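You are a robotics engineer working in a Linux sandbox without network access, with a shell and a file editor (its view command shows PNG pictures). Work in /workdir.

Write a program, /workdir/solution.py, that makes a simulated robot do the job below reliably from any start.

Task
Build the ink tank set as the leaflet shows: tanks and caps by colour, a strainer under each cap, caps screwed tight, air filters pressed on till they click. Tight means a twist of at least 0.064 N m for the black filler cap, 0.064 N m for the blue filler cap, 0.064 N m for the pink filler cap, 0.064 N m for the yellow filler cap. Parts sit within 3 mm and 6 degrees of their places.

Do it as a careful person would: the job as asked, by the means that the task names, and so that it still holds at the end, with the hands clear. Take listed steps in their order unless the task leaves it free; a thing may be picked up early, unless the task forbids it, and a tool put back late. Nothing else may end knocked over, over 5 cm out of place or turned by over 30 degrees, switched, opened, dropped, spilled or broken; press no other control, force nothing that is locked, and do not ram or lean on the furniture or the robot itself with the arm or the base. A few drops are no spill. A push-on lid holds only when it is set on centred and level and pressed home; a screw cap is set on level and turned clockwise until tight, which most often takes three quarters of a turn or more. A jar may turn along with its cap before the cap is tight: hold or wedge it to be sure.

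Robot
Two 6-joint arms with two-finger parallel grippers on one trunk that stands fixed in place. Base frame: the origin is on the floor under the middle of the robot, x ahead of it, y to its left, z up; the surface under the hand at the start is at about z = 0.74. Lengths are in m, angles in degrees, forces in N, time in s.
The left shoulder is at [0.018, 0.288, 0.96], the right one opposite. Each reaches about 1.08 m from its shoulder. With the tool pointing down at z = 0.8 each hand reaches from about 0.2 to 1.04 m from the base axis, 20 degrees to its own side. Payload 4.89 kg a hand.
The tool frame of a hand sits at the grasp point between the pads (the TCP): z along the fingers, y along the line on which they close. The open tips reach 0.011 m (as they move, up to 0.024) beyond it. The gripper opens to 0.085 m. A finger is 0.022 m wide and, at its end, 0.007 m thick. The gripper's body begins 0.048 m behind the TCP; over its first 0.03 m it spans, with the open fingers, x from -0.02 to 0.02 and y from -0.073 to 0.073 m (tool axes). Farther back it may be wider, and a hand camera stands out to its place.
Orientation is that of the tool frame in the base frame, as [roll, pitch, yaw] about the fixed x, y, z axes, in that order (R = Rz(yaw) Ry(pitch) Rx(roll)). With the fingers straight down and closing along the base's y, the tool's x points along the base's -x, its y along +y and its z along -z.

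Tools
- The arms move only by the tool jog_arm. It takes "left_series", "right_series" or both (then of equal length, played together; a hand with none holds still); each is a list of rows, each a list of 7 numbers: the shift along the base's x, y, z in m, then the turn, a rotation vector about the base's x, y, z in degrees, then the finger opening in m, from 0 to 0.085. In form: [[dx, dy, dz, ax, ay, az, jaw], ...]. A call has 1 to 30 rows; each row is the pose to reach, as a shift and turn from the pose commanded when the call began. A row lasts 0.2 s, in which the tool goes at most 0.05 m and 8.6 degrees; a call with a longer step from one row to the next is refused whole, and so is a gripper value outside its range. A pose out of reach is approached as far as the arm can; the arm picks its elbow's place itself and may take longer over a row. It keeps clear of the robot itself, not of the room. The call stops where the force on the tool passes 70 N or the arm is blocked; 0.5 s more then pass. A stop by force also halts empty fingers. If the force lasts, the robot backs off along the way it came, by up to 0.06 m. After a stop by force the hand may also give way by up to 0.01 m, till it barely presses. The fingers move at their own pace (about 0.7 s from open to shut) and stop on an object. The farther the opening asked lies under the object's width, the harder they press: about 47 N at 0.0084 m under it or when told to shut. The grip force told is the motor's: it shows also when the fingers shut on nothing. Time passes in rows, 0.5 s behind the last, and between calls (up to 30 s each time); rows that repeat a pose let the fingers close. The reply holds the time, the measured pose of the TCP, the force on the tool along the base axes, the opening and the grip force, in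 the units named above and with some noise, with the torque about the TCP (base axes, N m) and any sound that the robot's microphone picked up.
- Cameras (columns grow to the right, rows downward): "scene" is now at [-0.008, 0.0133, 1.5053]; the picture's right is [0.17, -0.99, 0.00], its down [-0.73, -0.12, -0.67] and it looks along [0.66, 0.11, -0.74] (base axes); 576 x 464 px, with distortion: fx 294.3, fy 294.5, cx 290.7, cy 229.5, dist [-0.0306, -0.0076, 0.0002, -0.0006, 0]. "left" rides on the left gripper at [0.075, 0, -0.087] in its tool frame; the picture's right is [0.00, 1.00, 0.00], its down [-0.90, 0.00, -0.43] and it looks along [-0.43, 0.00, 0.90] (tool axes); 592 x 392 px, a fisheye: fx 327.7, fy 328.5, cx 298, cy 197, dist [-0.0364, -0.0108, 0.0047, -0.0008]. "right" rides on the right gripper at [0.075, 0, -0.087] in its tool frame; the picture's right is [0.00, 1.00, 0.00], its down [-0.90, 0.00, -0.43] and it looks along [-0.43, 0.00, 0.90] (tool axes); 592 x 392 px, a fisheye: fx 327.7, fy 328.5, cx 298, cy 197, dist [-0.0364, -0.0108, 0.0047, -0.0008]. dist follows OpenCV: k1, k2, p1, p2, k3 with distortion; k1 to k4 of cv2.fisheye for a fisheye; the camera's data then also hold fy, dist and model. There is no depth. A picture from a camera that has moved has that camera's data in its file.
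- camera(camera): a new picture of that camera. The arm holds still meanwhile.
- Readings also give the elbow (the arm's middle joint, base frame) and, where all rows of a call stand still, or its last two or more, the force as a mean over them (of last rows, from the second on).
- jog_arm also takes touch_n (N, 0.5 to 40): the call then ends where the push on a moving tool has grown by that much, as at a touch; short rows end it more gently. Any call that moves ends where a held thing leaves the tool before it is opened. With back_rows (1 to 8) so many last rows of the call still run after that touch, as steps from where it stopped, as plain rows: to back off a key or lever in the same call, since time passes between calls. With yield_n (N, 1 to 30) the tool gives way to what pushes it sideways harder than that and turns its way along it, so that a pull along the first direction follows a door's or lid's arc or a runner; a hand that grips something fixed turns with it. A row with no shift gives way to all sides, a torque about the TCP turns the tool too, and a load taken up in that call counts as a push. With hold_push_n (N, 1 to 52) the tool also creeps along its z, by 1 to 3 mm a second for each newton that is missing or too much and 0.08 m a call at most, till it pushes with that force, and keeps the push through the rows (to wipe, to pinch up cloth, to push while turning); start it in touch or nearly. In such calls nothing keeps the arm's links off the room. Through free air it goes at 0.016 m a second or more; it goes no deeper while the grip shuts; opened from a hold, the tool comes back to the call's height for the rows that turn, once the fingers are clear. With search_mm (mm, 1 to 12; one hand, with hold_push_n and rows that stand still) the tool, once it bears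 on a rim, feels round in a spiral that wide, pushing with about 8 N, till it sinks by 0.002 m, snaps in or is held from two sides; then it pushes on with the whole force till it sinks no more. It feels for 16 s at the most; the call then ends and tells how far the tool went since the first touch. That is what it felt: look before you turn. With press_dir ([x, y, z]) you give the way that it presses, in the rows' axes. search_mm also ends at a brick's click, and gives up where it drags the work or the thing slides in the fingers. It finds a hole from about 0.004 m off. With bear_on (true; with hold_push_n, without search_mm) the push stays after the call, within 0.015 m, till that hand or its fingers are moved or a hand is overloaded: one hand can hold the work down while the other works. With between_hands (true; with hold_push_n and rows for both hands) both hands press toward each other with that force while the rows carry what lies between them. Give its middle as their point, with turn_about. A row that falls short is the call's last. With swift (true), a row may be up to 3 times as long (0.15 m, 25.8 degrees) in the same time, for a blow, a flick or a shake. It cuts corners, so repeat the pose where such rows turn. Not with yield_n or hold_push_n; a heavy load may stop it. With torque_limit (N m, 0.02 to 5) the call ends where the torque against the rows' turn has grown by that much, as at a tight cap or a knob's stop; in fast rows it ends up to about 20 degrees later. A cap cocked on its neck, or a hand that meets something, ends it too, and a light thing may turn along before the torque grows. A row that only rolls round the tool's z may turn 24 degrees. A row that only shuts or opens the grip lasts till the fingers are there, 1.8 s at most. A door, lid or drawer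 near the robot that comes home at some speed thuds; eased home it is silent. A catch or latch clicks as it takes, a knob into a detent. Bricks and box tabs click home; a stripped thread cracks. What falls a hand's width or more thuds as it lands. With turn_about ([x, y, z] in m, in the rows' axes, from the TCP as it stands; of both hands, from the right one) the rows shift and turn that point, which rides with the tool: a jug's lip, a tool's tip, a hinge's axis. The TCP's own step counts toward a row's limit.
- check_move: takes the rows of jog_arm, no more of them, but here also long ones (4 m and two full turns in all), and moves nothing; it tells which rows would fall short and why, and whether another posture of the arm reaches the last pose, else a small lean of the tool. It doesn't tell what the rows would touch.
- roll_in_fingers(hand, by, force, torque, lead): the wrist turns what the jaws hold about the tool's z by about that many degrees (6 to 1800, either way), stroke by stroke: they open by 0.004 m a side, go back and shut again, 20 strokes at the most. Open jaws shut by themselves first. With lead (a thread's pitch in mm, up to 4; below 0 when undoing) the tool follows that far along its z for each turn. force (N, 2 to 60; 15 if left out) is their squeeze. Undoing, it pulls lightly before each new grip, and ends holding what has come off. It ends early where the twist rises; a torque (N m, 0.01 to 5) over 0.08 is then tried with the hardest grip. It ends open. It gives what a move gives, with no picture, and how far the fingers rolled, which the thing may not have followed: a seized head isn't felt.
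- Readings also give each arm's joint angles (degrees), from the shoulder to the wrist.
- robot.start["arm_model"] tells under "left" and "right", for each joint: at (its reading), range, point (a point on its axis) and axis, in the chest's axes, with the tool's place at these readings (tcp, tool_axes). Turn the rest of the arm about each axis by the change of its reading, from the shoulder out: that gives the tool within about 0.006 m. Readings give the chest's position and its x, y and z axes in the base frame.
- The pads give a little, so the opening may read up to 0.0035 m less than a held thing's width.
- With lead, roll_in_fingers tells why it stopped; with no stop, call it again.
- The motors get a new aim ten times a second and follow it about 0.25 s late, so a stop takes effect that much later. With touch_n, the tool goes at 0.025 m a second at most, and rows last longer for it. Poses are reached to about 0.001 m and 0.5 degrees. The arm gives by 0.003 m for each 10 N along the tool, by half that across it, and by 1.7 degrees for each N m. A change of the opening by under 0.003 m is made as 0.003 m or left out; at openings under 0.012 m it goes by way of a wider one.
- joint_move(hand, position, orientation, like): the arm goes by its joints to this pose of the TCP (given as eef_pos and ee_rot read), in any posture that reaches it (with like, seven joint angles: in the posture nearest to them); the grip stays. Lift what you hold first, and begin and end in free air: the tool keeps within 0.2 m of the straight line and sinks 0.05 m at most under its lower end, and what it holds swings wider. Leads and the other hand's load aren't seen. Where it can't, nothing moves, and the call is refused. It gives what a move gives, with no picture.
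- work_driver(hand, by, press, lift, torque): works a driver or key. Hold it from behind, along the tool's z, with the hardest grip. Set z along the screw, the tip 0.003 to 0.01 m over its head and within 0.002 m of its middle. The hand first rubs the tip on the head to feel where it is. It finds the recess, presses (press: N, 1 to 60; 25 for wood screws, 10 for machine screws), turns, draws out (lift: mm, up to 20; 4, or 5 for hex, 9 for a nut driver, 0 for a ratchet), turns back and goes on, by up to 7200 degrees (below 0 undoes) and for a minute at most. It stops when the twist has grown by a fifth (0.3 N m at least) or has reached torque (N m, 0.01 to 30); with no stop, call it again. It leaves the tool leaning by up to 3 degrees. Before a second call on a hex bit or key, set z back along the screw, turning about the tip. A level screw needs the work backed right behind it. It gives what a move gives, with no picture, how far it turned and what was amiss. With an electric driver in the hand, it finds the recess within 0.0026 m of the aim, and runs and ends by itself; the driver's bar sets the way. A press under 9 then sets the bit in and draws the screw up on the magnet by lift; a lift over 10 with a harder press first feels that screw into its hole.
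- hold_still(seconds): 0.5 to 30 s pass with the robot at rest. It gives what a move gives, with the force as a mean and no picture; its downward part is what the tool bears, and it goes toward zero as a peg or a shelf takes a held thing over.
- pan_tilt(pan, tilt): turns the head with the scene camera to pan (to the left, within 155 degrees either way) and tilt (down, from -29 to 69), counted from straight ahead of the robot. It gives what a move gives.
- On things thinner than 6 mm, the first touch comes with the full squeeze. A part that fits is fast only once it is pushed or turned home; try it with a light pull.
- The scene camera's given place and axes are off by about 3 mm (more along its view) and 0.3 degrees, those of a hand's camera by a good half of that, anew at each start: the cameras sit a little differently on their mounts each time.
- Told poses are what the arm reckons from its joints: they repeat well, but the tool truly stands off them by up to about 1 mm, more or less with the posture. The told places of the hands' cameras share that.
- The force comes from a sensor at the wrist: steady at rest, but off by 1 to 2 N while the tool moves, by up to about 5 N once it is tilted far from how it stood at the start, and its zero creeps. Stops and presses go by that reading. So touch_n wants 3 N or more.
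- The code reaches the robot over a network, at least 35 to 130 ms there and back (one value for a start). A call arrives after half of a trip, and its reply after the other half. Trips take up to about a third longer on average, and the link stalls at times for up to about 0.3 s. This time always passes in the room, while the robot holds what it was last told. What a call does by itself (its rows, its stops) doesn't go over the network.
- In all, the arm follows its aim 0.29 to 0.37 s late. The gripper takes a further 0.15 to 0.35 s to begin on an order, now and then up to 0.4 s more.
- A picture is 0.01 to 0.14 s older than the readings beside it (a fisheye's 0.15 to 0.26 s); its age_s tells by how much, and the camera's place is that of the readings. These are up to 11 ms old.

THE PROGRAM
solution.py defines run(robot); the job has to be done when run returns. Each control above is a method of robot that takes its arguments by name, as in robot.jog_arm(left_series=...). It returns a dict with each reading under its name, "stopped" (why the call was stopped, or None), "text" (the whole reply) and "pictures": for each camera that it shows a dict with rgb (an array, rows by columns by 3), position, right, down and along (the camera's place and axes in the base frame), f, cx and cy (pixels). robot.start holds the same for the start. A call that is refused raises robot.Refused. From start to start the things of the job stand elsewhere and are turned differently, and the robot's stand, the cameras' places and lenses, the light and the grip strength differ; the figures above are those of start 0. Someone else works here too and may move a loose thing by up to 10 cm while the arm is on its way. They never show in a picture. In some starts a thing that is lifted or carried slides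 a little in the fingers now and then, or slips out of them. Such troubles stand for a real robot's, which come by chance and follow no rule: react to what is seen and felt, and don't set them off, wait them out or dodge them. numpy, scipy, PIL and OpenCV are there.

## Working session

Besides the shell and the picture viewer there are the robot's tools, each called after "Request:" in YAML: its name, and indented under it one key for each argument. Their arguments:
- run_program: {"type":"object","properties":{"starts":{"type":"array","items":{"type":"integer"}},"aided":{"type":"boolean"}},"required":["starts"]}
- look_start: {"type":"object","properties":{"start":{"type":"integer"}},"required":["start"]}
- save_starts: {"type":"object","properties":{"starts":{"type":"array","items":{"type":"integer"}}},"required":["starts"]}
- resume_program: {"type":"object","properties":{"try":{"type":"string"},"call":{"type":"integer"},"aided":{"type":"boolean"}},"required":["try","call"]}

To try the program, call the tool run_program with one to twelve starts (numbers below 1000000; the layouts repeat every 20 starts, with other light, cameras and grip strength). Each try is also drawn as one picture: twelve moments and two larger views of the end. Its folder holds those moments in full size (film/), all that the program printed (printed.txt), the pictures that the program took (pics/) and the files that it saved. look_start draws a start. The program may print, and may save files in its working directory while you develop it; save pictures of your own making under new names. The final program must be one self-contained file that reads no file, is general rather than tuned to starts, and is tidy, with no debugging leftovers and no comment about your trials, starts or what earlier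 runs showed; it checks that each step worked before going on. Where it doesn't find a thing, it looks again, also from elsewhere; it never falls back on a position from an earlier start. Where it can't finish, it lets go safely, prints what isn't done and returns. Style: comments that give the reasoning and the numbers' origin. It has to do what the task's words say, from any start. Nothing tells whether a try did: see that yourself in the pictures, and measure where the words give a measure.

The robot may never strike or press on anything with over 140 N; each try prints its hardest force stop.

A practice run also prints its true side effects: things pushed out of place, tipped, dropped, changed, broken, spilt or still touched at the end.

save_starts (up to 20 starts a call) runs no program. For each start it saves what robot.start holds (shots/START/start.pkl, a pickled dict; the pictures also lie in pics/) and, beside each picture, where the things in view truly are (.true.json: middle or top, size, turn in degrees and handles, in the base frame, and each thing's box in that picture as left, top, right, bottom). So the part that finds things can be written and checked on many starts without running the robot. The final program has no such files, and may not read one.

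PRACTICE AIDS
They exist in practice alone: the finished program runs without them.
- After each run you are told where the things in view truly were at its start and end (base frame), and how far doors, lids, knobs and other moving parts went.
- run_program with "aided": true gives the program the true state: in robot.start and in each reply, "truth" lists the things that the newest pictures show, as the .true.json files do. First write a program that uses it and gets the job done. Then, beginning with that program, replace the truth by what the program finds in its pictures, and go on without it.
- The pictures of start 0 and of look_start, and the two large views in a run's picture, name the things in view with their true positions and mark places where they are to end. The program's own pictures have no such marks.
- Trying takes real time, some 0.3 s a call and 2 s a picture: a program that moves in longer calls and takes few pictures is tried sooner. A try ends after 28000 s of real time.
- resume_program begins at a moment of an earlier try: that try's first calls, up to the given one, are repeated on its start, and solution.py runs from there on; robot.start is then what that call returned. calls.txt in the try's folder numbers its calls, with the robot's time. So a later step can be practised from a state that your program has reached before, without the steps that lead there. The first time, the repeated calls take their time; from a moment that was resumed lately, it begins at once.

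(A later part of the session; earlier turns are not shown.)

```bash
cd /workdir && ls && wc -l src/*.py && export OMP_NUM_THREADS=1 OPENBLAS_NUM_THREADS=1 && python3 summ.py runs/018_* 2>&1 | cut -c1-220 | head -120
```

```text
colstat.py
dev.py
exp1.py
exp2.py
exp3.py
exp4.py
exp5.py
exp6.py
exp7.py
exphead.py
fitdims.py
lib.py
mk.sh
mont.py
mv.py
pics
runlib.py
runs
shots
solution.py
src
src_012
src_014
src_015
start0
sub.py
summ.py
t_bt.py
t_cal.py
t_cal2.py
t_dims.py
t_dims2.py
t_hand.py
t_leaf.py
t_loc.py
t_plan.py
t_route.py
t_search.py
t_slide.py
t_survey.py
t_why.py
trace.py
v
   74 src/10_geometry.py
  195 src/20_shapes.py
  152 src/30_parts.py
  239 src/40_views.py
  125 src/50_search.py
  145 src/55_bench.py
  180 src/60_hand.py
  172 src/70_plans.py
  272 src/80_handling.py
  276 src/90_job.py
 1830 total
== runs/018_start46 END real 1994 cpu 127 calls 567
 tan:1 tan:1 tan:1 tan:1 pla:1 str:1
  strainer 1 t304 p1: L234 relocate
  strainer 2 t374 p1: L285 relocate; L316 !the strainer isn't where it was; L320 relocate
  strainer 3 t496 p1: L371 find; L376 relocate
 cap:1 cap:1 cap:1
  yellow cap 3 t815 p1: L595 relocate
 fil:1 fil:1 fil:1
  air filter 3 t1065 p1: L786 relocate

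== runs/018_start47 END real 1852 cpu 117 calls 489
 tan:1 tan:1 tan:1 tan:1 pla:1 str:1 str:1 str:1
  strainer 3 t367 p1: L294 relocate
  black cap 0 t439 p1: L355 !the black cap isn't where it was
 cap:1 cap:1 cap:1 fil:1 fil:1 fil:1 fil:5
== runs/018_start48 END real 895 cpu 140 calls 227
 tan:1
  blue tank 1 t99 p1: L95 !the blue tank slipped out of the fingers; L99 find
 tan:1 tan:1 pla:1
  strainer 0 t291 p1: L237 !the strainer isn't where it was
 str:1
  strainer 2 t364 p1: L297 relocate; L298 !no hand can get at the strainer; L300 relocate
  strainer 3 t436 p0: L351 find; L356 relocate; L357 !no hand can get at the strainer; L359 find; L364 relocate; L365 !no hand can get at the strainer; L367 find; L372 relocate; ...15 more; L413 !no hand can get at the s

== runs/018_start49 END real 1817 cpu 116 calls 512
 tan:1 tan:1 tan:1 tan:1 pla:1 str:1 str:1
  strainer 2 t337 p1: L266 relocate
  strainer 3 t410 p1: L319 relocate
 cap:1
  blue cap 1 t565 p1: L428 relocate
 cap:1 cap:1 fil:1 fil:1 fil:1 fil:1
== runs/018_start50 END real 1771 cpu 114 calls 462
 tan:1 tan:1 tan:1 tan:1 pla:1 str:1 str:1 str:1 str:1 cap:1 cap:1 cap:1 cap:1 fil:1 fil:1 fil:1 fil:1
== runs/018_start51 END real 1896 cpu 127 calls 491

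  black tank 0 t27 p1: L68 !the black tank slipped out of the fingers; L72 find; L107 SLIDE (-0.4 0.8 70.2) [  0.3   0.  179.9]
 tan:1
  pink tank 2 t170 p1: L177 SLIDE (0.9 0.7 68.2) [-0.   0.7  0.2]
 tan:1 pla:1
  strainer 0 t304 p1: L292 SLIDE (-0.2 0.7 44.6) [-0.1 -0.2  0. ]
 str:1 str:1
  strainer 3 t403 p1: L366 relocate
 cap:1 cap:1 cap:1 cap:1 fil:1 fil:1 fil:1 fil:1
== runs/018_start52 END real 1796 cpu 120 calls 486

  black tank 0 t27 p1: L84 SLIDE (-0.6 0.1 69.0) [ -0.4   0.1 179.8]
 tan:1
  pink tank 2 t139 p1: L154 SLIDE (-0.2 -0.1 71.9) [0.  0.5 0.1]
 tan:1 pla:1 str:1 str:1
  strainer 2 t332 p1: L294 relocate
  strainer 3 t404 p1: L345 relocate; L380 SLIDE (6.4 1.1 46.3) [-0.1 17.7  0. ]
 cap:1 cap:1 cap:1 cap:1 fil:1 fil:1 fil:1 fil:1
== runs/018_start53 END real 1798 cpu 116 calls 488
 tan:3 tan:1 tan:1 tan:1 pla:1 str:1 str:1 str:1
  strainer 3 t366 p1: L299 relocate
 cap:1 cap:1
  pink cap 2 t609 p1: L478 !the pink cap isn't where it was
 cap:1 fil:1 fil:1 fil:1 fil:1
```

```bash
cd /workdir && cat src/10_*.py src/20_*.py src/55_*.py src/60_*.py
```

```text
import functools
import itertools
from collections import namedtuple

import cv2
import numpy as np
from scipy import ndimage, sparse
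from scipy.sparse.csgraph import dijkstra
from scipy.spatial import Delaunay
from scipy.spatial.transform import Rotation

MM = 0.001
TABLE = 0.74          # height of the table top, from the task's description
UP = np.array([0.0, 0.0, 1.0])


# ---------------------------------------------------------------- poses (4 x 4 matrices)

def shift(x=0.0, y=0.0, z=0.0):
    pose = np.eye(4)
    pose[:3, 3] = x, y, z
    return pose


def turn(x=0.0, y=0.0, z=0.0):
    """The turn by a rotation vector in degrees."""
    pose = np.eye(4)
    pose[:3, :3] = cv2.Rodrigues(np.radians([float(x), float(y), float(z)]))[0]
    return pose


def inv(pose):
    out = np.eye(4)
    out[:3, :3] = pose[:3, :3].T
    out[:3, 3] = -pose[:3, :3].T @ pose[:3, 3]
    return out


def carry(pose, points):
    return np.asarray(points, float) @ pose[:3, :3].T + pose[:3, 3]


def nudged(pose, step):
    """The pose after a shift (mm) and a turn (degrees) along its own axes."""
    return pose @ shift(*(np.asarray(step[:3]) * MM)) @ turn(*step[3:6])


def standing(xy, yaw=0.0, z=TABLE):
    return shift(xy[0], xy[1], z) @ turn(z=yaw)


def yaw_of(pose):
    return np.degrees(np.arctan2(pose[1, 0], pose[0, 0]))


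def lean_of(pose):
    return np.degrees(np.arccos(np.clip(pose[2, 2], -1, 1)))


def turn_between(a, b):
    """The rotation vector (degrees, base axes) that takes pose a to pose b."""
    return Rotation.from_matrix(b[:3, :3] @ a[:3, :3].T).as_rotvec(degrees=True)


def wrap(angle):
    return (angle + 180.0) % 360.0 - 180.0


def norm(v):
    return np.linalg.norm(v, axis=-1)


def unit(v):
    return v / np.maximum(norm(v), 1e-12)[..., None]


# ---------------------------------------------------------------- shapes
# A part is a list of boxes, cylinders and flat marks, given in mm in the part's own frame.
# Each can tell where a ray enters it and which outline it shows to an eye. An outline is a
# set of points, each with its tangent and a direction that points out of the shape.

def line_points(a, b, outward):
    count = int(np.clip(norm(b - a) / (1.6 * MM), 3, 60))
    along = (np.arange(count)[:, None] + 0.5) / count
    return a + (b - a) * along, np.tile(unit(b - a), (count, 1)), np.tile(outward, (count, 1))


def circle_points(centre, radius):
    angle = np.linspace(0, 2 * np.pi, int(np.clip(radius / MM * 5, 20, 56)), endpoint=False)
    radial = np.stack([np.cos(angle), np.sin(angle), 0 * angle], 1)
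    return centre + radius * radial, np.cross(UP, radial), radial


def joined(pieces):
    return [np.concatenate([p[k] for p in pieces] + [np.zeros((0, 3))]) for k in range(3)]


def slab_span(origin, rays, low, high):
    rays = np.where(np.abs(rays) < 1e-12, 1e-12, rays)
    a, b = (low - origin) / rays, (high - origin) / rays
    return np.minimum(a, b), np.maximum(a, b)


def outside(excess):
    """The distance to a solid (below 0 inside it), from how far a point passes each of its bounds."""
    return norm(np.maximum(excess, 0)) + np.minimum(excess.max(-1), 0)


class Box:
    flat = False

    def __init__(self, x, y, z, colour):
        self.ends = np.sort(np.array([x, y, z], float), 1).T * MM
        self.colour = self.edge = colour
        self.corners = np.array(list(itertools.product(*self.ends.T)))

    def gap(self, points):
        return outside(np.abs(points - self.ends.mean(0)) - (self.ends[1] - self.ends[0]) / 2)

    def entry(self, eye, rays):
        near, far = slab_span(eye, rays, *self.ends)
        near, far = near.max(-1), far.min(-1)
        return np.where((near < far) & (near > 0), near, np.inf)

    def outline(self, eye):
        seen = [eye < self.ends[0], eye > self.ends[1]]
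        pieces = []
        for (i, j), p, q in itertools.product(((0, 1), (0, 2), (1, 2)), (0, 1), (0, 1)):
            if seen[p][i] != seen[q][j]:        # between a face that is seen and one that isn't
                ends, outward = self.ends.copy(), np.zeros(3)
                ends[:, i], ends[:, j] = self.ends[p, i], self.ends[q, j]
                outward[i], outward[j] = 2 * p - 1, 2 * q - 1
                pieces.append(line_points(*ends, outward))
        return joined(pieces)


class Cylinder:
    flat = False

    def __init__(self, radius, z, colour, at=(0, 0)):
        self.radius, self.z, self.at = radius * MM, np.array(z) * MM, np.array([*at, 0]) * MM
        self.colour = self.edge = colour
        self.corners = np.concatenate([circle_points(self.at + z * UP, self.radius)[0][::3]
                                       for z in self.z])

    def gap(self, points):
        return outside(np.stack([norm((points - self.at)[:, :2]) - self.radius,
                                 np.abs(points[:, 2] - self.z.mean()) - np.ptp(self.z) / 2], 1))

    def entry(self, eye, rays):
        start = (eye - self.at)[:2]
        a = np.maximum((rays[..., :2] ** 2).sum(-1), 1e-12)
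        b = rays[..., :2] @ start
        square = b * b - a * (start @ start - self.radius ** 2)
        root = np.sqrt(np.maximum(square, 0))
        near, far = slab_span(eye[2], rays[..., 2], *self.z)
        near, far = np.maximum(near, (-b - root) / a), np.minimum(far, (-b + root) / a)
        return np.where((square > 0) & (near < far) & (near > 0), near, np.inf)

    def outline(self, eye):
        pieces = []
        for z, side in zip(self.z, (-1, 1)):
            points, tangents, radial = circle_points(self.at + z * UP, self.radius)
            wall_seen = ((eye - points) * radial).sum(1) > 0
            keep = wall_seen != ((eye[2] - z) * side > 0)
            pieces.append((points[keep], tangents[keep], radial[keep] + side * UP))
        away = (eye - self.at)[:2]
        if norm(away) > self.radius * 1.05:
            for side in (-1, 1):
                angle = np.arctan2(away[1], away[0]) + side * np.arccos(self.radius / norm(away))
                radial = np.array([np.cos(angle), np.sin(angle), 0])
                foot = self.at + self.radius * radial
                pieces.append(line_points(foot + self.z[0] * UP, foot + self.z[1] * UP, radial))
        return joined(pieces)


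class Mark:
    """A flat disc (size: its radius) or rectangle on a face: a label, a dot or a hole's mouth.
    `edge` names the colour by which its outline is found, which lies round it for a hole."""

    flat, corners = True, np.zeros((0, 3))

    def __init__(self, size, at, colour, edge=None, hole=False, facing=(0, 0, 0)):
        self.frame = shift(*np.array(at) * MM) @ turn(*facing)
        self.size, self.colour, self.edge = np.array(size) * MM, colour, edge
        if np.isscalar(size):
            points, tangents, outward = circle_points(np.zeros(3), self.size)
        else:
            x, y = np.diag([*self.size / 2, 0])[:2]
            points, tangents, outward = joined([line_points(u - v, u + v, unit(u))
                                                for u, v in ((x, y), (-x, y), (y, x), (-y, x))])
        axes = self.frame[:3, :3].T
        self.rim = carry(self.frame, points), tangents @ axes, outward @ axes * (-1 if hole else 1)

    def entry(self, eye, rays):
        eye, rays = carry(inv(self.frame), eye), rays @ self.frame[:3, :3]
        distance = -eye[2] / np.minimum(rays[..., 2], -1e-9)
        spot = eye[:2] + rays[..., :2] * distance[..., None]
        inside = (np.abs(spot) < self.size / 2).all(-1) if self.size.ndim else norm(spot) < self.size
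        return np.where(inside & (distance > 0), distance - 0.01 * MM, np.inf)

    def outline(self, eye):
        return self.rim if carry(inv(self.frame), eye)[2] > 0 else joined([])

    def gap(self, points):
        return np.full(len(points), np.inf)


class Shifted:
    """A piece of a fitted part, as a piece of the whole set."""

    def __init__(self, piece, offset):
        self.piece, self.offset = piece, offset
        self.colour, self.edge, self.flat = piece.colour, piece.edge, piece.flat
        self.corners = piece.corners + offset

    def gap(self, points):
        return self.piece.gap(points - self.offset)

    def entry(self, eye, rays):
        return self.piece.entry(eye - self.offset, rays)

    def outline(self, eye):
        points, tangents, outward = self.piece.outline(eye - self.offset)
        return points + self.offset, tangents, outward


def first_hit(shape, eye, rays):
    """For each ray the distance to the shape (inf for a miss) and which piece it meets (-1)."""
    distances = np.stack([s.entry(eye, rays) for s in shape])
    nearest = distances.min(0)
    return nearest, np.where(np.isfinite(nearest), distances.argmin(0), -1)


def tip_reach(opening):
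    """How far the finger tips stand beyond the TCP: 11 mm when open, 24 mm when shut, and in
    between on the arc of the fingers' 57 mm links."""
    return min(24.0, np.sqrt(57.0 ** 2 - (opening / MM / 2 - 5.0) ** 2) - 32.0) * MM


def gripper_shape(opening):
    """Body, pads and links in the tool frame, 1.5 mm or more oversized."""
    half, tip = opening / MM / 2, tip_reach(opening) / MM
    inner = max(half - 12, min(half, 15))
    shape = [Box((-24, 24), (-75, 75), (-80, -44), "hand")]
    for side in (-1, 1):
        shape += [Box((-12.5, 12.5), (side * (half - 0.5), side * (half + 12)),
                      (tip - 40, tip + 1.5), "hand"),
                  Box((-16, 16), (side * (half + 3), side * (half + 26)), (-46, tip - 32), "hand"),
                  Box((-19, 19), (side * inner, side * min(half + 42, 75)), (-46, tip - 42), "hand")]
    return shape


def surface_points(boxes, spacing):
    clouds = []
    for box in boxes:
        axes = [np.linspace(low, high, int((high - low) / spacing) + 2) for low, high in box.ends.T]
        grid = np.stack(np.meshgrid(*axes), -1).reshape(-1, 3)
        clouds.append(grid[box.gap(grid) > -0.01 * MM])
    return np.concatenate(clouds)


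@functools.lru_cache
def hand_points(opening):
    """Points all over the gripper, its camera and its flange, to test for room."""
    behind = [Box((20, 100), (-25, 25), (-125, -72), "hand"),
              Box((-40, 40), (-40, 40), (-190, -80), "hand")]
    return np.concatenate([surface_points(gripper_shape(opening), 7 * MM),
                           surface_points(behind, 14 * MM)])


# ---------------------------------------------------------------- what is known of the table

class Bench:
    """All the things on the table, with their poses as far as they are known."""

    def __init__(self):
        self.leaflet, self.rack, self.stand = make_leaflet(), make_rack(), make_stand()
        self.holder, self.plate = make_holder(), make_plate()
        self.tanks = [make_tank(ink) for ink in INKS]
        self.caps = [make_cap(ink) for ink in INKS]
        self.strainers = [make_strainer() for _ in INKS]
        self.filters = [make_filter() for _ in INKS]
        # Each group is masked before the next is sought: the leaflet shows parts, necks look like
        # caps, and any tank has black print.
        self.groups = [[self.leaflet], [self.holder], [self.plate],
                       *([tank] for tank in self.tanks[::-1]), [self.rack],
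                       *([cap] for cap in self.caps[::-1]), self.strainers, self.filters]
        self.parts = [part for group in self.groups for part in group] + [self.stand]
        self.carried = None
        self.seen_at = []

    def known(self, *but):
        return [part for part in self.parts if part.pose is not None and part not in but]

    def others(self, *but):
        return [(part.shape, part.pose) for part in self.known(*but)]

    def fitted(self):
        return [part for part in self.parts if part.seat is not None]

    def gaps(self, points, *but):
        """Each point's distance from the things. The leaflet is known less well, by 15 mm."""
        return np.min([np.ones(len(points))] + [part.gaps(points) - (part is self.leaflet) * 15 * MM
                                                for part in self.known(*but)], 0)

    def over_table(self, spots):
        """Which spots (x, y) are surely over the table: those among where things have stood."""
        if len(self.seen_at) < 4:
            return np.zeros(spots.shape[:-1], bool)
        return Delaunay(self.seen_at).find_simplex(spots) >= 0

    def whole_set(self):
        """The holder with all that is fitted, as one part."""
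        shape = self.holder.shape + [Shifted(piece, part.seat[:3, 3])
                                     for part in self.fitted() for piece in part.shape]
        if self.plate.seat is None:
            return Part("holder", "holder", shape, "black", (0, 0, 20), [np.eye(4)])
        return Part("holder", "holder", shape, "grey", (0, 0, PLATE_TOP), [np.eye(4)])

    def put(self, part, pose):
        """Note a pose, or with None that it isn't known. Fitted parts go with the holder."""
        if pose is not None:
            part.trace = pose[:3, 3]
            if part is self.holder:
                pose = standing(part.trace, yaw_of(pose))
        part.pose = pose
        if part is self.holder:
            for fitted in self.fitted():
                self.put(fitted, None if pose is None else pose @ fitted.seat)

    def confirm(self, part, view):
        """Whether the view shows the part within a few mm of its pose, which is then corrected."""
        shape, own = part.shape, [part]
        if part is self.holder:
            shape, own = self.whole_set().shape, [part, *self.fitted()]
        others = self.others(*own)
        resting = resting_freedom(part, part.pose)
        fit = Fit([view], shape, part.pose, resting, NARROW, others)
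        if fit.score < 0.7:
            fit = max(fit, Fit([view], shape, part.pose, resting, WIDE, others), key=lambda f: f.score)
        if fit.score < 0.7 and part.kind in ("tank", "plate"):      # it may be propped on something
            free = Fit([view], shape, part.pose, (8, 8, 8, 12, 12, 12), WIDE + NARROW, others)
            if free.score > max(0.65, fit.score + 0.15) \
                    and carry(free.pose, part.corners)[:, 2].min() > TABLE - 5 * MM:
                fit = free
        if fit.count < 20 or fit.score < (0.4 if part is self.holder else 0.55):
            return False
        if part in (self.holder, self.plate):       # these look much the same a bay farther on
            here, *beside = (edge_share(view, shape, fit.pose @ shift(bays * PITCH * MM), others)
                             for bays in (0, -1, 1))
            if max(beside) > here + 0.04:
                return False
        self.put(part, fit.pose)
        return True

    def locate(self, views, fallen=False, only=None):
        """Seek the missing things in the views, or `only` one kind near its trace; with
        `fallen`, however they may lie."""
        for group in self.groups:
            wanted = [part for part in group if part.pose is None and part.seat is None
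                      and part is not self.carried and only in (None, part)]
            if not wanted:
                continue
            part = self.whole_set() if wanted[0] is self.holder else wanted[0]
            rests = part.rests if fallen else part.rests[:1]
            floors = [TABLE]
            if fallen and part.way and self.holder.pose is not None:        # or on top of the set
                floors.append(TABLE + (RIM if self.plate.seat is None else PLATE_TOP) * MM)
            usable = [view for view in views if view.fisheye or part is self.leaflet]
            others, near = self.others(), only and only.trace
            sightings = [[found for floor in floors
                          for found in search(view, part, others, rests, floor, near)]
                         for view in usable]
            for pose in self.believed(part, usable, sightings):
                if wanted and self.has_room(part, pose):
                    self.put(wanted.pop(0), pose)
                    self.seen_at.append(pose[:2, 3])
            if part is self.plate and part.pose is not None and self.stand.pose is None:
                self.stand.pose = standing(part.trace, yaw_of(part.pose))

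    def believed(self, part, views, sightings):
        """The sighted poses, those first that the views agree on best. A view that has a pose in
        full sight and doesn't show the part there counts against it."""
        others, ranked = self.others(), []
        for quality, pose in itertools.chain(*sightings):
            votes, weights = [], []
            for view, seen in zip(views, sightings):
                vote = max([q for q, other in seen if alike(part, pose, other)], default=0.0)
                clear = view.shows(carry(pose, part.corners), others).mean() > 0.9
                votes.append(vote)
                weights.append((vote > 0 or clear) / norm(view.eye - pose[:3, 3]) ** 2)
            support = np.average(votes, weights=weights) if quality > 0 else 0.0
            if quality > 0.25 and support > 0.17:
                ranked.append((support + 0.2 * quality, pose))
        return [pose for _, pose in sorted(ranked, key=lambda r: -r[0])]

    def has_room(self, part, pose):
        """Whether the part could be there: not in another thing, and if raised, over the holder."""
        middle = carry(pose, [part.corners.mean(0)])
        if carry(pose, part.corners)[:, 2].min() > TABLE + (RIM - 5) * MM and (
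                self.holder.pose is None
                or self.holder.gaps(np.array([[*middle[0, :2], TABLE + RIM * MM]]))[0] > 3 * MM):
            return False
        supports = (self.rack, self.stand) if lean_of(pose) < 20 else ()
        return all(other.gaps(middle)[0] > 4 * MM for other in self.known(*supports))


def alike(part, a, b):
    """Whether two sightings from different places can be of the same thing lying the same way."""
    reach, axis = 0.012 + 0.06 * part.radius, 2 if part.is_round or part.kind == "leaflet" else 0
    cosine = a[:3, axis] @ b[:3, axis]
    return (norm(a[:3, 3] - b[:3, 3]) < reach and abs(a[2, 3] - b[2, 3]) < 6 * MM
            and (abs(cosine) if part.kind == "rack" else cosine) > 0.9)


# ---------------------------------------------------------------- moving a hand

DOWN = np.diag([-1.0, 1.0, -1.0, 1.0])     # the tool pointing down, its camera toward the robot
OPEN = 0.085
GIVE = np.array([0.15, 0.15, 0.3]) * MM    # how far the arm gives for each newton


class Setback(Exception):
    """A step didn't work. The part in work is looked at afresh and tried again."""


def tool_at(point, yaw=0.0, pitch=0.0):
    """A tool pose; `pitch` swings the fingers forward, away from the camera's side."""
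    return shift(*point) @ turn(z=yaw) @ turn(y=-pitch) @ DOWN


def tool_yaw(tool):
    return np.degrees(np.arctan2(-tool[0, 1], tool[1, 1]))


def tool_lean(tool):
    return 180 - lean_of(tool)


def raised(pose, height):
    return shift(z=height) @ pose


def at_height(pose, z):
    return raised(pose, z - pose[2, 3])


class Hand:
    """One arm with its gripper and camera. The arm's sizes are those of robot.start["arm_model"]:
    links of 0.425 and 0.392 m, a wrist 0.133 m to the side, 0.1 m out and 0.242 m to the TCP.

    `aim` is the commanded pose and `load` the part in the fingers. `held` and `mount` are the
    poses of that part and of the camera in the tool's frame."""

    def __init__(self, robot, name, readings):
        self.robot, self.name, self.readings = robot, name, readings
        self.side = 1 if name == "left" else -1
        self.base = np.array([0.06, 0.42 * self.side, 0.96])
        self.home = tool_at([0.47, 0.6 * self.side, 1.08])     # out of the other arm's way
        self.aim, self.jaw = self.pose, OPEN
        self.mount = self.load = self.held = None
        self.calibrated = False
        self.sounds = []

    def reading(self, key):
        return self.readings[f"{self.name}_{key}"]

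    @property
    def pose(self):
        pose = shift(*self.reading("eef_pos"))
        pose[:3, :3] = Rotation.from_euler("xyz", self.reading("ee_rot"), degrees=True).as_matrix()
        return pose

    @property
    def force(self):
        return np.array(self.reading("contact_force"))

    @property
    def twist(self):
        """The torque about the vertical, above 0 against a clockwise turn."""
        return self.reading("ft_torque")[2]

    @property
    def grips_something(self):
        return self.reading("gripper_width") > self.jaw + 1.5 * MM and self.reading("grasp_force") > 5

    def call(self, tool, **arguments):
        reply = getattr(self.robot, tool)(**arguments)
        self.readings.update(reply)
        if reply.get("heard"):
            self.sounds.append(str(reply["heard"]))
        return reply

    def heading(self, tool):
        """The direction in which the arm points when the tool has this pose."""
        x, y, _ = carry(tool, [0, 0, -0.242]) - self.base
        return np.degrees(np.arctan2(y, x) + self.side * np.arcsin(min(0.133 / np.hypot(x, y), 1)))

    def roll(self, tool):
        """The last joint's angle, which has to stay within 175 degrees."""
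        return wrap(tool_yaw(tool) - self.heading(tool))

    def wrist(self, tool):
        """The middles of the wrist's joints, from the tool to the forearm's end."""
        heading = np.radians(self.heading(tool))
        sideways = np.array([-np.sin(heading), np.cos(heading), 0])
        last = carry(tool, [0, 0, -0.242])
        middle = last - 0.1 * unit(np.cross(tool[:3, 2], sideways))
        return np.array([last, middle, middle - sideways * ((middle - self.base) @ sideways)])

    def stretch(self, tool):
        """How far the arm is stretched beyond 0.803 m, at which the elbow is still well bent."""
        return norm(self.wrist(tool)[2] - self.base) - 0.803

    def reaches(self, tool):
        """Within reach, and not so far across that it would meet the other arm at rest."""
        return (-0.55 < self.stretch(tool) <= 0 and abs(self.roll(tool)) < 168
                and tool[1, 3] * self.side > -0.28)

    def path(self, start, goal, pace=0.045, least=1):
        """The poses of the rows from start to goal, turning the way that the last joint allows."""
        yaws = tool_yaw(start), tool_yaw(goal)
        swing = self.roll(goal) - self.roll(start) + wrap(self.heading(goal) - self.heading(start))
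        tilts = [turn_between(DOWN, turn(z=-yaw) @ pose) for yaw, pose in zip(yaws, (start, goal))]
        way = goal[:3, 3] - start[:3, 3]
        count = int(max(norm(way) / pace, np.hypot(swing, norm(tilts[1] - tilts[0])) / 8)) + 1
        count = max(count, least)
        return [shift(*start[:3, 3] + way * s) @ turn(z=yaws[0] + swing * s)
                @ turn(*tilts[0] + (tilts[1] - tilts[0]) * s) @ DOWN
                for s in np.arange(1, count + 1) / count]

    def follow(self, poses, **options):
        """Play poses as rows, 30 a call. Returns why the hand was stopped, if it was."""
        for first in range(0, len(poses), 30):
            chunk = poses[first:first + 30]
            rows = [[*map(float, pose[:3, 3] - self.aim[:3, 3]),
                     *map(float, turn_between(self.aim, pose)), float(self.jaw)] for pose in chunk]
            stopped = self.call("jog_arm", **{self.name + "_series": rows}, **options)["stopped"]
            if not stopped:
                self.reckon(chunk[-1])
                continue
            if "row's line" in stopped:
                self.reckon(min(chunk, key=lambda pose: norm(pose[:3, 3] - self.pose[:3, 3])))
            else:
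                self.aim = self.pose
            return stopped
        return None

    def reckon(self, expected):
        """Rows count from the commanded pose, which isn't told. The joints move in steps of about
        1 mm or 0.5 degrees, so a smaller miss says little about it; a larger one is believed."""
        give = np.where(np.abs(self.force) > 3, self.force, 0) * GIVE
        miss = self.pose[:3, 3] - give - expected[:3, 3]
        twist = turn_between(expected, self.pose)
        self.aim = turn(*twist * np.where(np.abs(twist) > 0.8, 1, 0.2)) @ expected
        self.aim[:3, 3] = expected[:3, 3] + miss * np.where(np.abs(miss) > 1.2 * MM, 1, 0.2)

    def move(self, *goals, pace=0.045, rest=0, **options):
        poses = [self.aim]
        for goal in goals:
            poses += self.path(poses[-1], goal, pace)
        return self.follow(poses[1:] + poses[-1:] * rest, **options)

    def go(self, *goals, **options):
        """A move that must arrive, with its load."""
        stopped = self.move(*goals, **options)
        if not stopped and norm(self.pose[:3, 3] - goals[-1][:3, 3]) > 3 * MM:
            stopped = self.move(goals[-1], **options)       # the arm was still giving at the start
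        if self.load and not self.grips_something:
            raise Setback(f"the {self.load.name} slipped out of the fingers")
        if stopped or norm(self.pose[:3, 3] - goals[-1][:3, 3]) > 8 * MM:
            raise Setback(f"the {self.name} hand didn't get there: {stopped or 'out of reach'}")

    def set_jaw(self, opening):
        self.jaw = float(np.clip(opening, 0, OPEN))
        self.follow([self.aim] * 3)

    def spin(self, angle, step=22, **options):
        """Roll the tool clockwise, by `step` degrees a row at most."""
        angles = np.linspace(0, angle, int(abs(angle) / step) + 2)[1:]
        return self.follow([self.aim @ turn(z=angle) for angle in angles], **options)

    def ease(self):
        """Take back a push that is still commanded, or the hand would sink once it lets go."""
        if self.force[2] > 2.5:
            self.move(raised(self.aim, self.force[2] * GIVE[2]))

    def look(self):
        picture = self.call("camera", camera=self.name)["pictures"][self.name]
        if self.mount is None:
            self.mount = inv(self.pose) @ told_pose(picture)
        fingers = gripper_shape(self.reading("gripper_width"))
        return View(picture, self.pose @ self.mount, [(fingers, self.pose)])
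```

```bash
cd /workdir && cat src/70_*.py
```

```text
# ---------------------------------------------------------------- planning grips and ways

CLEAR = TABLE + 0.128      # 11 mm over the tallest thing but the leaflet: a cap not yet screwed down
LOW = TABLE + 0.035        # over any small part, even one that isn't where it was last seen
ROOM = -2.5 * MM           # the least room for the hand, whose model is oversized

CELL = 12 * MM             # ways and free spots are planned on a grid over the workplace
GRID = np.stack(np.meshgrid(*[np.arange(*ends, CELL) for ends in WORKPLACE.T], indexing="ij"), -1)

Grip = namedtuple("Grip", "hand tool width")       # `tool` is the tool's pose in the part's frame


def open_for(width):
    return width + 12 * MM


def lowest_tip(tool, width):
    """The height of the lowest corner of the finger tips, which are 22 mm by 7 mm."""
    corners = itertools.product((-0.011, 0.011), (-width / 2 - 0.007, width / 2 + 0.007),
                                [tip_reach(width)])
    return carry(tool, list(corners))[:, 2].min()


def may_lean(tool, slack=0):
    """At 58 degrees the wrist comes near the table, and at 41 to its own side the camera does."""
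    return tool_lean(tool) < 58 + slack and tool[2, 0] > -np.sin(np.radians(41 + slack))


def grips_on(part, hand, pitches):
    """The grips that close across the part's axis, with the tips off what it lies on. They close
    level on a round part, and follow the faces of one that may be propped on something. To get
    past what lies beside them, the plate can be taken off its middle and a fallen tank higher up."""
    way = part.way
    floor = part.heights.min() if part.is_round else TABLE
    yaws, askew = (range(0, 360, 15), 0.12) if part.is_round else (range(0, 360, 90), 0.5)
    alongs = (0, -35, 35, -70, 70) if part.kind == "plate" else (0,)
    lifts = (0, 7, 14) if part.kind == "tank" and not part.upright else (0,)
    for along, lift, yaw, pitch in itertools.product(alongs, lifts, yaws, pitches):
        width = way.widths[yaw % 180 != 0] * MM
        if open_for(width) > OPEN:
            continue
        tool = part.pose @ tool_at([along * MM, 0, way.grip * MM], yaw, pitch) \
            @ shift(z=way.bite * MM - tip_reach(width))
        if abs(tool[2, 1]) < askew and may_lean(tool):
            tool = raised(tool, max(lift * MM, floor + 1.8 * MM - lowest_tip(tool, width)))
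            if part.gaps(carry(tool, hand_points(round(open_for(width), 3)))).min() > ROOM:
                yield Grip(hand, inv(part.pose) @ tool, width)


def over(part, tool, width):
    """The tool pose raised until the tips are 10 mm above the part."""
    return raised(tool, part.heights.max() + 10 * MM - lowest_tip(tool, width))


def room_for(bench, hand, tool, width, *but):
    """How near the open hand and its wrist (joints of 60 mm radius) come to other things."""
    if not hand.reaches(tool):
        return -np.inf
    points, wrist = carry(tool, hand_points(round(open_for(width), 3))), hand.wrist(tool)
    return min(bench.gaps(points, *but).min(), bench.gaps(wrist, *but).min() - 0.06,
               wrist[:, 2].min() - TABLE - 0.06)


def ranked_grips(bench, part, grips, least=ROOM):
    """The grips that can be made, best first: with 8 mm of room, little lean and little roll."""
    ranked = []
    for grip in grips:
        tool = part.pose @ grip.tool
        if grip.hand.reaches(over(part, tool, grip.width)):
            room = room_for(bench, grip.hand, tool, grip.width, part)
            if room > least:
                ranked.append((-min(room / MM, 8) + tool_lean(tool) / 8
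                               + abs(grip.hand.roll(tool)) / 60, grip))
    return [grip for _, grip in sorted(ranked, key=lambda r: r[0])]


def free_spots(bench, part, hand):
    """Up to 20 spots on the table that the hand reaches easily: first those with 8 cm of room
    round them that are near the holder."""
    grid = GRID[::2, ::2][bench.over_table(GRID[::2, ::2])]
    room = bench.gaps(np.c_[grid, np.full(len(grid), TABLE + 3 * MM)], part)
    room -= norm(part.corners[:, :2]).max()
    spots = []
    for k in np.argsort(0.15 * norm(grid - bench.holder.trace[:2]) - np.minimum(room, 0.08)):
        x, y = grid[k]
        if room[k] > 15 * MM and y * hand.side > -0.15 and hand.reaches(tool_at([x + 0.03, y, CLEAR])) \
                and all(norm(grid[k] - spot) > 0.035 for spot in spots):
            spots.append(grid[k])
    return spots[:20]


def aloft(hand, tool, level=CLEAR):
    """The pose raised until finger tips and load are above the level, and drawn back into reach."""
    low = lowest_tip(tool, hand.jaw)
    if hand.load:
        low = min(low, carry(tool @ hand.held, hand.load.corners)[:, 2].min())
    tool = raised(tool, max(0, level - low))
    while hand.stretch(tool) > 0:
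        tool = shift(*unit((hand.base - tool[:3, 3])[:2]) * 3 * MM) @ tool
    return tool


def cells_of(points):
    cells = np.round((np.asarray(points)[..., :2] - WORKPLACE[0]) / CELL).astype(int)
    return tuple(np.clip(cells, 0, np.array(GRID.shape[:2]) - 1).T)


def least_heights(bench, hand, poses):
    """For each cell, how high the TCP has to be for hand, wrist and load to pass 20 mm beside or
    10 mm over all things, leaning as in any of the poses and turned any way."""
    tall = [part for part in (bench.holder, *bench.tanks) if part is not hand.load]
    skims = hand.load and all(part.pose is not None for part in tall)
    tops = np.full(GRID.shape[:2], (LOW if skims else CLEAR) - 10 * MM)
    for part in bench.known():
        points = carry(part.pose, part.hull)
        np.maximum.at(tops, cells_of(points), points[:, 2])
        if part is bench.leaflet:       # it comes first, and is known less well
            tops = cv2.dilate(tops, np.ones((5, 5), np.uint8))
    body = hand_points(round(hand.jaw, 3))
    if hand.load:
        body = np.r_[body, carry(hand.held, hand.load.hull)]
    body = np.concatenate([body @ pose[:3, :3].T for pose in poses])
    wrist = np.concatenate([hand.wrist(pose) - pose[:3, 3] for pose in poses])
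    radii = np.r_[norm(body[:, :2]), norm(wrist[:, :2]) + 0.06] + 20 * MM
    depths = np.r_[-body[:, 2], 0.06 - wrist[:, 2]] + 10 * MM
    return np.max([cv2.dilate(tops, cv2.getStructuringElement(cv2.MORPH_ELLIPSE, (2 * ring + 1,) * 2))
                   + depths[radii > (ring - 0.5) * CELL].max()
                   for ring in range(1, round(radii.max() / CELL - 0.01) + 1)], 0)


def cheapest_line(costs, start, end):
    """The points of the grid on the cheapest way from start to end, given each cell's cost."""
    index = np.arange(costs.size).reshape(costs.shape)
    pairs = [(index[1:], index[:-1]), (index[:, 1:], index[:, :-1]),
             (index[1:, 1:], index[:-1, :-1]), (index[1:, :-1], index[:-1, 1:])]
    a, b = (np.concatenate([pair[k].ravel() for pair in pairs]) for k in (0, 1))
    points, costs = GRID.reshape(-1, 2), costs.ravel()
    graph = sparse.csr_matrix((norm(points[a] - points[b]) * (costs[a] + costs[b]), (a, b)),
                              shape=(costs.size,) * 2)
    onward = dijkstra(graph, False, index[cells_of(end)], return_predecessors=True)[1]
    cells = [index[cells_of(start)]]
    while onward[cells[-1]] >= 0:
        cells.append(onward[cells[-1]])
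    return points[cells]


def route(bench, hand, goal):
    """The poses from above the hand to the goal, or as near above it as is safe. An empty hand
    passes over all but the leaflet. A load goes round things and stays over the table, since
    what slips out at a hand's height bounces far."""
    start = hand.aim
    ends = np.array([start[:2, 3], goal[:2, 3]])
    heights = least_heights(bench, hand, hand.path(goal, start)[::-4] + [goal])
    costs = 0.02 + heights - heights.min()      # twice the way is as bad as 2 cm more height
    costs += norm(GRID - hand.base[:2]) > max(0.7, *norm(ends - hand.base[:2])) + CELL
    if hand.load:
        costs += 0.1 * ~bench.over_table(GRID)
    line = np.r_[ends[:1], cheapest_line(costs, *ends)[2:-2], ends[1:]]
    along = np.r_[0, np.cumsum(norm(np.diff(line, axis=0)))]
    poses = [start] + hand.path(start, goal, least=int(along[-1] / 0.04) + 1)
    marks = np.linspace(0, along[-1], 4 * len(poses) - 3)       # four to a step
    spots = np.stack([np.interp(marks, along, coordinate) for coordinate in line.T], 1)
    levels = ndimage.maximum_filter1d(heights[cells_of(spots)], 9)
    if not hand.load:
        levels = np.maximum(levels, np.linspace(start[2, 3], goal[2, 3], len(levels)))
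    poses = [shift(*[*spot, level] - pose[:3, 3]) @ pose
             for pose, spot, level in zip(poses, spots[::4], levels[::4])]
    if goal[2, 3] > levels[-1]:
        poses.append(goal)
    return [aloft(hand, pose, TABLE) for pose in poses]
```

```bash
cd /workdir && cat src/80_*.py
```

```text
# ---------------------------------------------------------------- finding, taking, setting down

# Tool places (x, z) and pitches from which the hand cameras see the table. The fingers hide a
# strip on either side, so the far places are closer together than the pictures are wide.
FAR, NEAR = (0.73, 1.10, -21), (0.56, 1.06, -10)
IN_FINGERS = (2, 0.6, 4, 0.5, 5, 0.5)      # how a part can slide between the pads (mm, degrees)
AS_SEEN = (2, 2, 4, 0.5, 5, 0.5)           # the same with the error of the camera's mounting
SLANTS = range(-150, 151, 5)               # pitches to try on a fallen part


def slides(bite):
    """First guesses at a part's move between the pads, in the tool's frame, the likeliest first:
    out along the fingers, across them, and about the pads."""
    pads = shift(z=tip_reach(0) - bite)
    return [shift(x * MM, 0, z * MM) @ pads @ turn(y=tilt) @ inv(pads)
            for tilt, (x, z) in itertools.product((0, -15, 15),
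                                                  ((0, 0), (0, 6), (0, 12), (-6, 0), (6, 0)))]


class Handler:
    """Moves things about with either hand, one at a time."""

    def __init__(self, robot):
        self.robot, self.bench = robot, Bench()
        readings = dict(robot.start)
        self.left, self.right = self.hands = [Hand(robot, name, readings) for name in ("left", "right")]
        self.reference = None       # the load's pose in the tool's frame, as the camera sees it
        self.errand = None          # the hand that is to fit the next part, and that part's goal

    def travel(self, hand, goal):
        """Go up, across, and down by feel. The other arm gets out of the way."""
        for other in self.hands:
            if other is not hand and norm(other.aim[:3, 3] - other.home[:3, 3]) > 0.1:
                other.go(*route(self.bench, other, other.home))
        poses = route(self.bench, hand, goal)
        if norm(poses[-1][:3, 3] - goal[:3, 3]) < 5 * MM:
            hand.go(*poses, goal, rest=1)
        else:
            hand.go(*poses)
            hand.go(goal, pace=0.005, touch_n=6, rest=1)

    def look(self, hand):
        """A picture, in which the part in the fingers is measured in case it has slid. What lies
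        behind it can mislead a fit, so a slide is believed only if the old outline has gone."""
        view = hand.look()
        if hand.load:
            shape, others = hand.load.shape, self.bench.others()
            best = edge_share(view, shape, hand.pose @ self.reference, others)
            if best < 0.75:
                best, now = max(best + 0.15, 0.6), hand.pose @ self.reference
                for slide in slides(hand.load.way.bite * MM):
                    pose = self.fit_in_fingers(hand, view, slide @ self.reference).pose
                    share = edge_share(view, shape, pose, others)
                    if share > best:
                        best, now = share + 0.05, pose
                slide = inv(hand.pose) @ now @ inv(self.reference)
                hand.held, self.reference = slide @ hand.held, slide @ self.reference
            view.cover.append((shape, hand.pose @ hand.held))
        return view

    def fit_in_fingers(self, hand, view, held, freedom=IN_FINGERS):
        across = abs(held[1, 1]) > 0.7      # whether the jaws close along the part's y or its x
        freedom = np.array(freedom)[[0, 1, 2, 3, 4, 5] if across else [1, 0, 2, 4, 3, 5]]
        return Fit([view], hand.load.shape, hand.pose @ held, freedom, (12, 8, 5, 3, 2, 2),
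                   self.bench.others(hand.load))

    def survey(self, afresh=False):
        """Picture the whole table and seek all that is missing; `afresh`, all that is loose too."""
        left, right, bench, views = self.left, self.right, self.bench, []
        for hand, y, (x, z, pitch) in ((right, -0.25, NEAR), (right, -0.28, FAR), (right, -0.08, FAR),
                                       (left, 0.55, NEAR), (left, 0.55, FAR), (left, 0.34, FAR),
                                       (left, 0.12, FAR), (left, 0.12, NEAR)):
            if not hand.load:
                hand.jaw = OPEN
            self.travel(hand, aloft(hand, tool_at([x, y, z], 0, pitch)))
            views.append(self.look(hand))
            if len(views) == 1 and bench.leaflet.pose is None:      # both arms are out of its way
                picture = self.robot.camera(camera="scene")["pictures"]["scene"]
                views.append(View(picture, told_pose(picture)))
        if afresh:
            for part in bench.known(bench.leaflet, bench.stand, *bench.fitted()):
                bench.put(part, None)
        bench.locate(views)
        if afresh:
            bench.locate(views, fallen=True)

    def find(self, part):
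        """Look for a part round its trace from three sides, and then all over the table."""
        if part.trace is not None:
            hand = next((hand for hand in self.hands if hand.load),
                        self.left if part.trace[1] > -0.05 else self.right)
            views = []
            for swing in (0, 70, -70):
                spot = tool_at([*part.trace[:2], 1.0])
                tool = tool_at(spot[:3, 3], hand.heading(spot) + swing, -15)
                if not hand.load:
                    hand.jaw = OPEN
                self.travel(hand, aloft(hand, tool))
                views.append(self.look(hand))
                self.bench.locate(views, fallen=True, only=part)
                if part.pose is not None:
                    return
        self.survey(afresh=True)
        if part.pose is None:
            raise Setback(f"the {part.name} can't be found")

    def sight(self, part, view):
        """Correct a part's pose by a close picture. It must be within 12 mm of where it was."""
        before = part.pose
        if self.bench.confirm(part, view):
            return
        self.bench.put(part, None)
        self.bench.locate([view], fallen=True, only=part)
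        if part.pose is None or not alike(part, before, part.pose):
            raise Setback(f"the {part.name} isn't where it was")

    def calibrate(self, hand):
        """Find how the camera sits on its mount. Rolling the wrist over the holder moves no other
        joint, so whatever the three pictures disagree on comes from the mount."""
        bench, holder = self.bench, self.bench.holder
        centre = aloft(hand, tool_at(holder.trace))
        self.travel(hand, tool_at(centre[:3, 3], hand.heading(centre) - 100))
        views = [hand.look()]
        for _ in range(2):
            hand.spin(-100)
            hand.go(hand.aim, rest=1)
            views.append(hand.look())
        fit = Fit(views, bench.whole_set().shape, holder.pose, (6, 6, 0.5, 0.1, 0.1, 3), WIDE,
                  bench.others(holder, *bench.fitted()), mount_freedom=(2, 2, 2.5, 0.2, 0.2, 0.2))
        if fit.score < 0.55:
            bench.put(holder, None)
            raise Setback("the holder isn't where it was")
        hand.mount, hand.calibrated = hand.mount @ fit.mount, True
        bench.put(holder, fit.pose)

    def pick(self, part, grip):
        """Look at the part from just above, take it, and note how it sits in the fingers."""
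        hand, bench = grip.hand, self.bench
        hand.jaw = open_for(grip.width)
        if part is bench.plate:     # its ends show only from higher up
            self.travel(hand, aloft(hand, part.pose @ grip.tool))
            self.sight(part, hand.look())
        self.travel(hand, over(part, part.pose @ grip.tool, grip.width))
        before = part.pose
        self.sight(part, hand.look())
        if part.is_round and abs(before[2, 2]) > 0.9:
            bench.put(part, shift(*part.trace - before[:3, 3]) @ before)
        tool = part.pose @ grip.tool
        if room_for(bench, hand, tool, grip.width, part) < ROOM:
            raise Setback(f"the {part.name} needs another grip")
        hand.go(over(part, tool, grip.width))
        hand.go(tool, pace=0.004, touch_n=5)
        hand.set_jaw(grip.width - part.way.squeeze * MM)
        if not hand.grips_something or abs(hand.reading("gripper_width") - grip.width) > 3.5 * MM:
            raise Setback(f"the fingers didn't close on the {part.name}")
        if part.is_round and part.upright:
            part.pose = standing(part.trace, tool_yaw(hand.pose), part.trace[2])
        hand.load, hand.held, bench.carried = part, inv(hand.pose) @ part.pose, part
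        hand.held[1, 3] -= carry(hand.held, UP * part.way.grip * MM)[1]     # the jaws centre it
        # The picture gives the line of sight to it, and its support the place on that line.
        view = hand.look()
        fit = self.fit_in_fingers(hand, view, hand.held, AS_SEEN)
        self.reference = hand.held
        if fit.score > 0.4:
            middle = part.corners.mean(0)
            spot = view.on_level([view.pixels(carry(fit.pose, middle))], carry(part.pose, middle)[2])
            self.reference = inv(hand.pose) @ fit.pose
            hand.held = shift(*carry(inv(hand.pose), spot[0]) - carry(hand.held, middle)) @ hand.held
            if not part.is_round:
                hand.held = hand.held @ turn(*fit.step[3:] * np.abs(part.pose[2, :3]))
        bench.put(part, None)
        hand.go(raised(tool, 20 * MM), pace=0.012)

    def let_go(self, hand):
        if hand.load:
            self.bench.put(hand.load, hand.pose @ hand.held)
        hand.load = self.bench.carried = None
        hand.ease()
        hand.set_jaw(open_for(hand.reading("gripper_width")))

    def rise(self, hand):
        hand.go(aloft(hand, hand.aim), pace=0.025)

    def takings(self, part, least=ROOM):
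        """The grips that will do for the errand, best first: from straight above, across the
        middle of the part's y, and with room for the hand at the goal as well."""
        bench, (hand, goal) = self.bench, self.errand
        return ranked_grips(bench, part, [
            grip for grip in grips_on(part, hand, [0]) if part.upright and (
                part.is_round or abs(grip.tool[1, 1]) > 0.9 and abs(grip.tool[0, 3]) < 10 * MM
                and room_for(bench, hand, raised(goal @ grip.tool, 0.02), grip.width,
                             part, bench.holder, *bench.fitted()) > ROOM)], least)

    def rightings(self, part, least=ROOM):
        """The grips with which either hand can take the part and stand it up, best first. A fallen
        part is gripped aslant, so that the hand's swing to the other side rights it."""
        pitches = (0, -20, 20, -35, 35) if part.upright else SLANTS
        return ranked_grips(self.bench, part, [
            grip for hand in self.hands for grip in grips_on(part, hand, pitches)
            if may_lean(grip.tool)], least)

    def usable_at(self, part, pose):
        """Whether the next grip would have room to spare if the part lay there."""
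        before, part.pose = part.pose, pose
        grips = (self.takings if part.upright else self.rightings)(part, 4 * MM)
        part.pose = before
        return bool(grips)

    def places_for(self, part, grip, upright, slack=0, usable=True):
        """Free poses on the table in which the grip can leave the part, upright or on its side."""
        bench, hand, rests = self.bench, grip.hand, [np.eye(4)]
        if not upright and part.is_round:
            rests = [lying(norm(part.corners[:, :2]).max() / MM, 0, 90, 0)
                     @ turn(z=spin - tool_yaw(grip.tool)) for spin in (0, 180)]
        elif not upright:
            rests = [rest for rest in part.rests if lean_of(rest) > 45]
        for rest in rests:
            tool = rest @ grip.tool
            if not may_lean(tool, slack) or abs(tool[2, 1]) > 0.2:
                continue
            for spot in free_spots(bench, part, self.errand[0]):
                for swing in (0, 90, -90, 45, -45, 135, -135):
                    yaw = hand.heading(tool_at([*spot, CLEAR])) + swing - tool_yaw(tool)
                    pose = standing(spot, yaw) @ rest
                    if room_for(bench, hand, pose @ grip.tool, grip.width, part) > 4 * MM \
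                            and bench.gaps(carry(pose, part.corners), part).min() > 15 * MM \
                            and (not usable or self.usable_at(part, pose)):
                        yield pose
                        break

    def set_down(self, hand):
        """Leave the load on a spot that a picture shows to be bare table."""
        part, taken = hand.load, []
        grip = Grip(hand, inv(hand.held), hand.reading("gripper_width"))
        for pose in itertools.chain(*[self.places_for(part, grip, upright, 4, usable)
                                      for usable in (True, False) for upright in (True, False)]):
            if any(norm(pose[:3, 3] - spot) < 0.06 for spot in taken):
                continue
            beside = raised(pose @ inv(hand.held) @ shift(-30 * MM), 55 * MM)
            hand.go(*route(self.bench, hand, beside), rest=2)
            view = self.look(hand)
            ring = np.concatenate([circle_points(pose[:3, 3], radius)[0]
                                   for radius in np.arange(5 * MM, part.radius + 0.015, 5 * MM)])
            ring[:, 2] = TABLE
            pixels = view.pixels(ring[view.shows(ring, self.bench.others())])
            if len(pixels) and view.sample(view.colours["table"], pixels).mean() < 0.9:
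                taken.append(pose[:3, 3])
                continue
            tool = pose @ inv(hand.held)
            self.travel(hand, raised(tool, 10 * MM))
            hand.move(raised(tool, -8 * MM), pace=0.0012, touch_n=4)
            self.let_go(hand)
            self.bench.put(part, pose)
            self.rise(hand)
            return
        raise Setback(f"there is no free spot for the {part.name}")

    def relocate(self, part):
        """Bring a part that is out of reach, hemmed in or fallen to where it can be taken well.
        One that can't be righted where it lies, or is upside down, is first laid elsewhere."""
        for upright in (True, False):
            grips = self.rightings(part) if upright else ranked_grips(self.bench, part, [
                grip for hand in self.hands for grip in grips_on(part, hand, SLANTS)])
            for grip in grips:
                if next(self.places_for(part, grip, upright), None) is not None:
                    self.pick(part, grip)
                    self.set_down(grip.hand)
                    return
        self.bench.put(part, None)
        raise Setback(f"no hand can get at the {part.name}")
```

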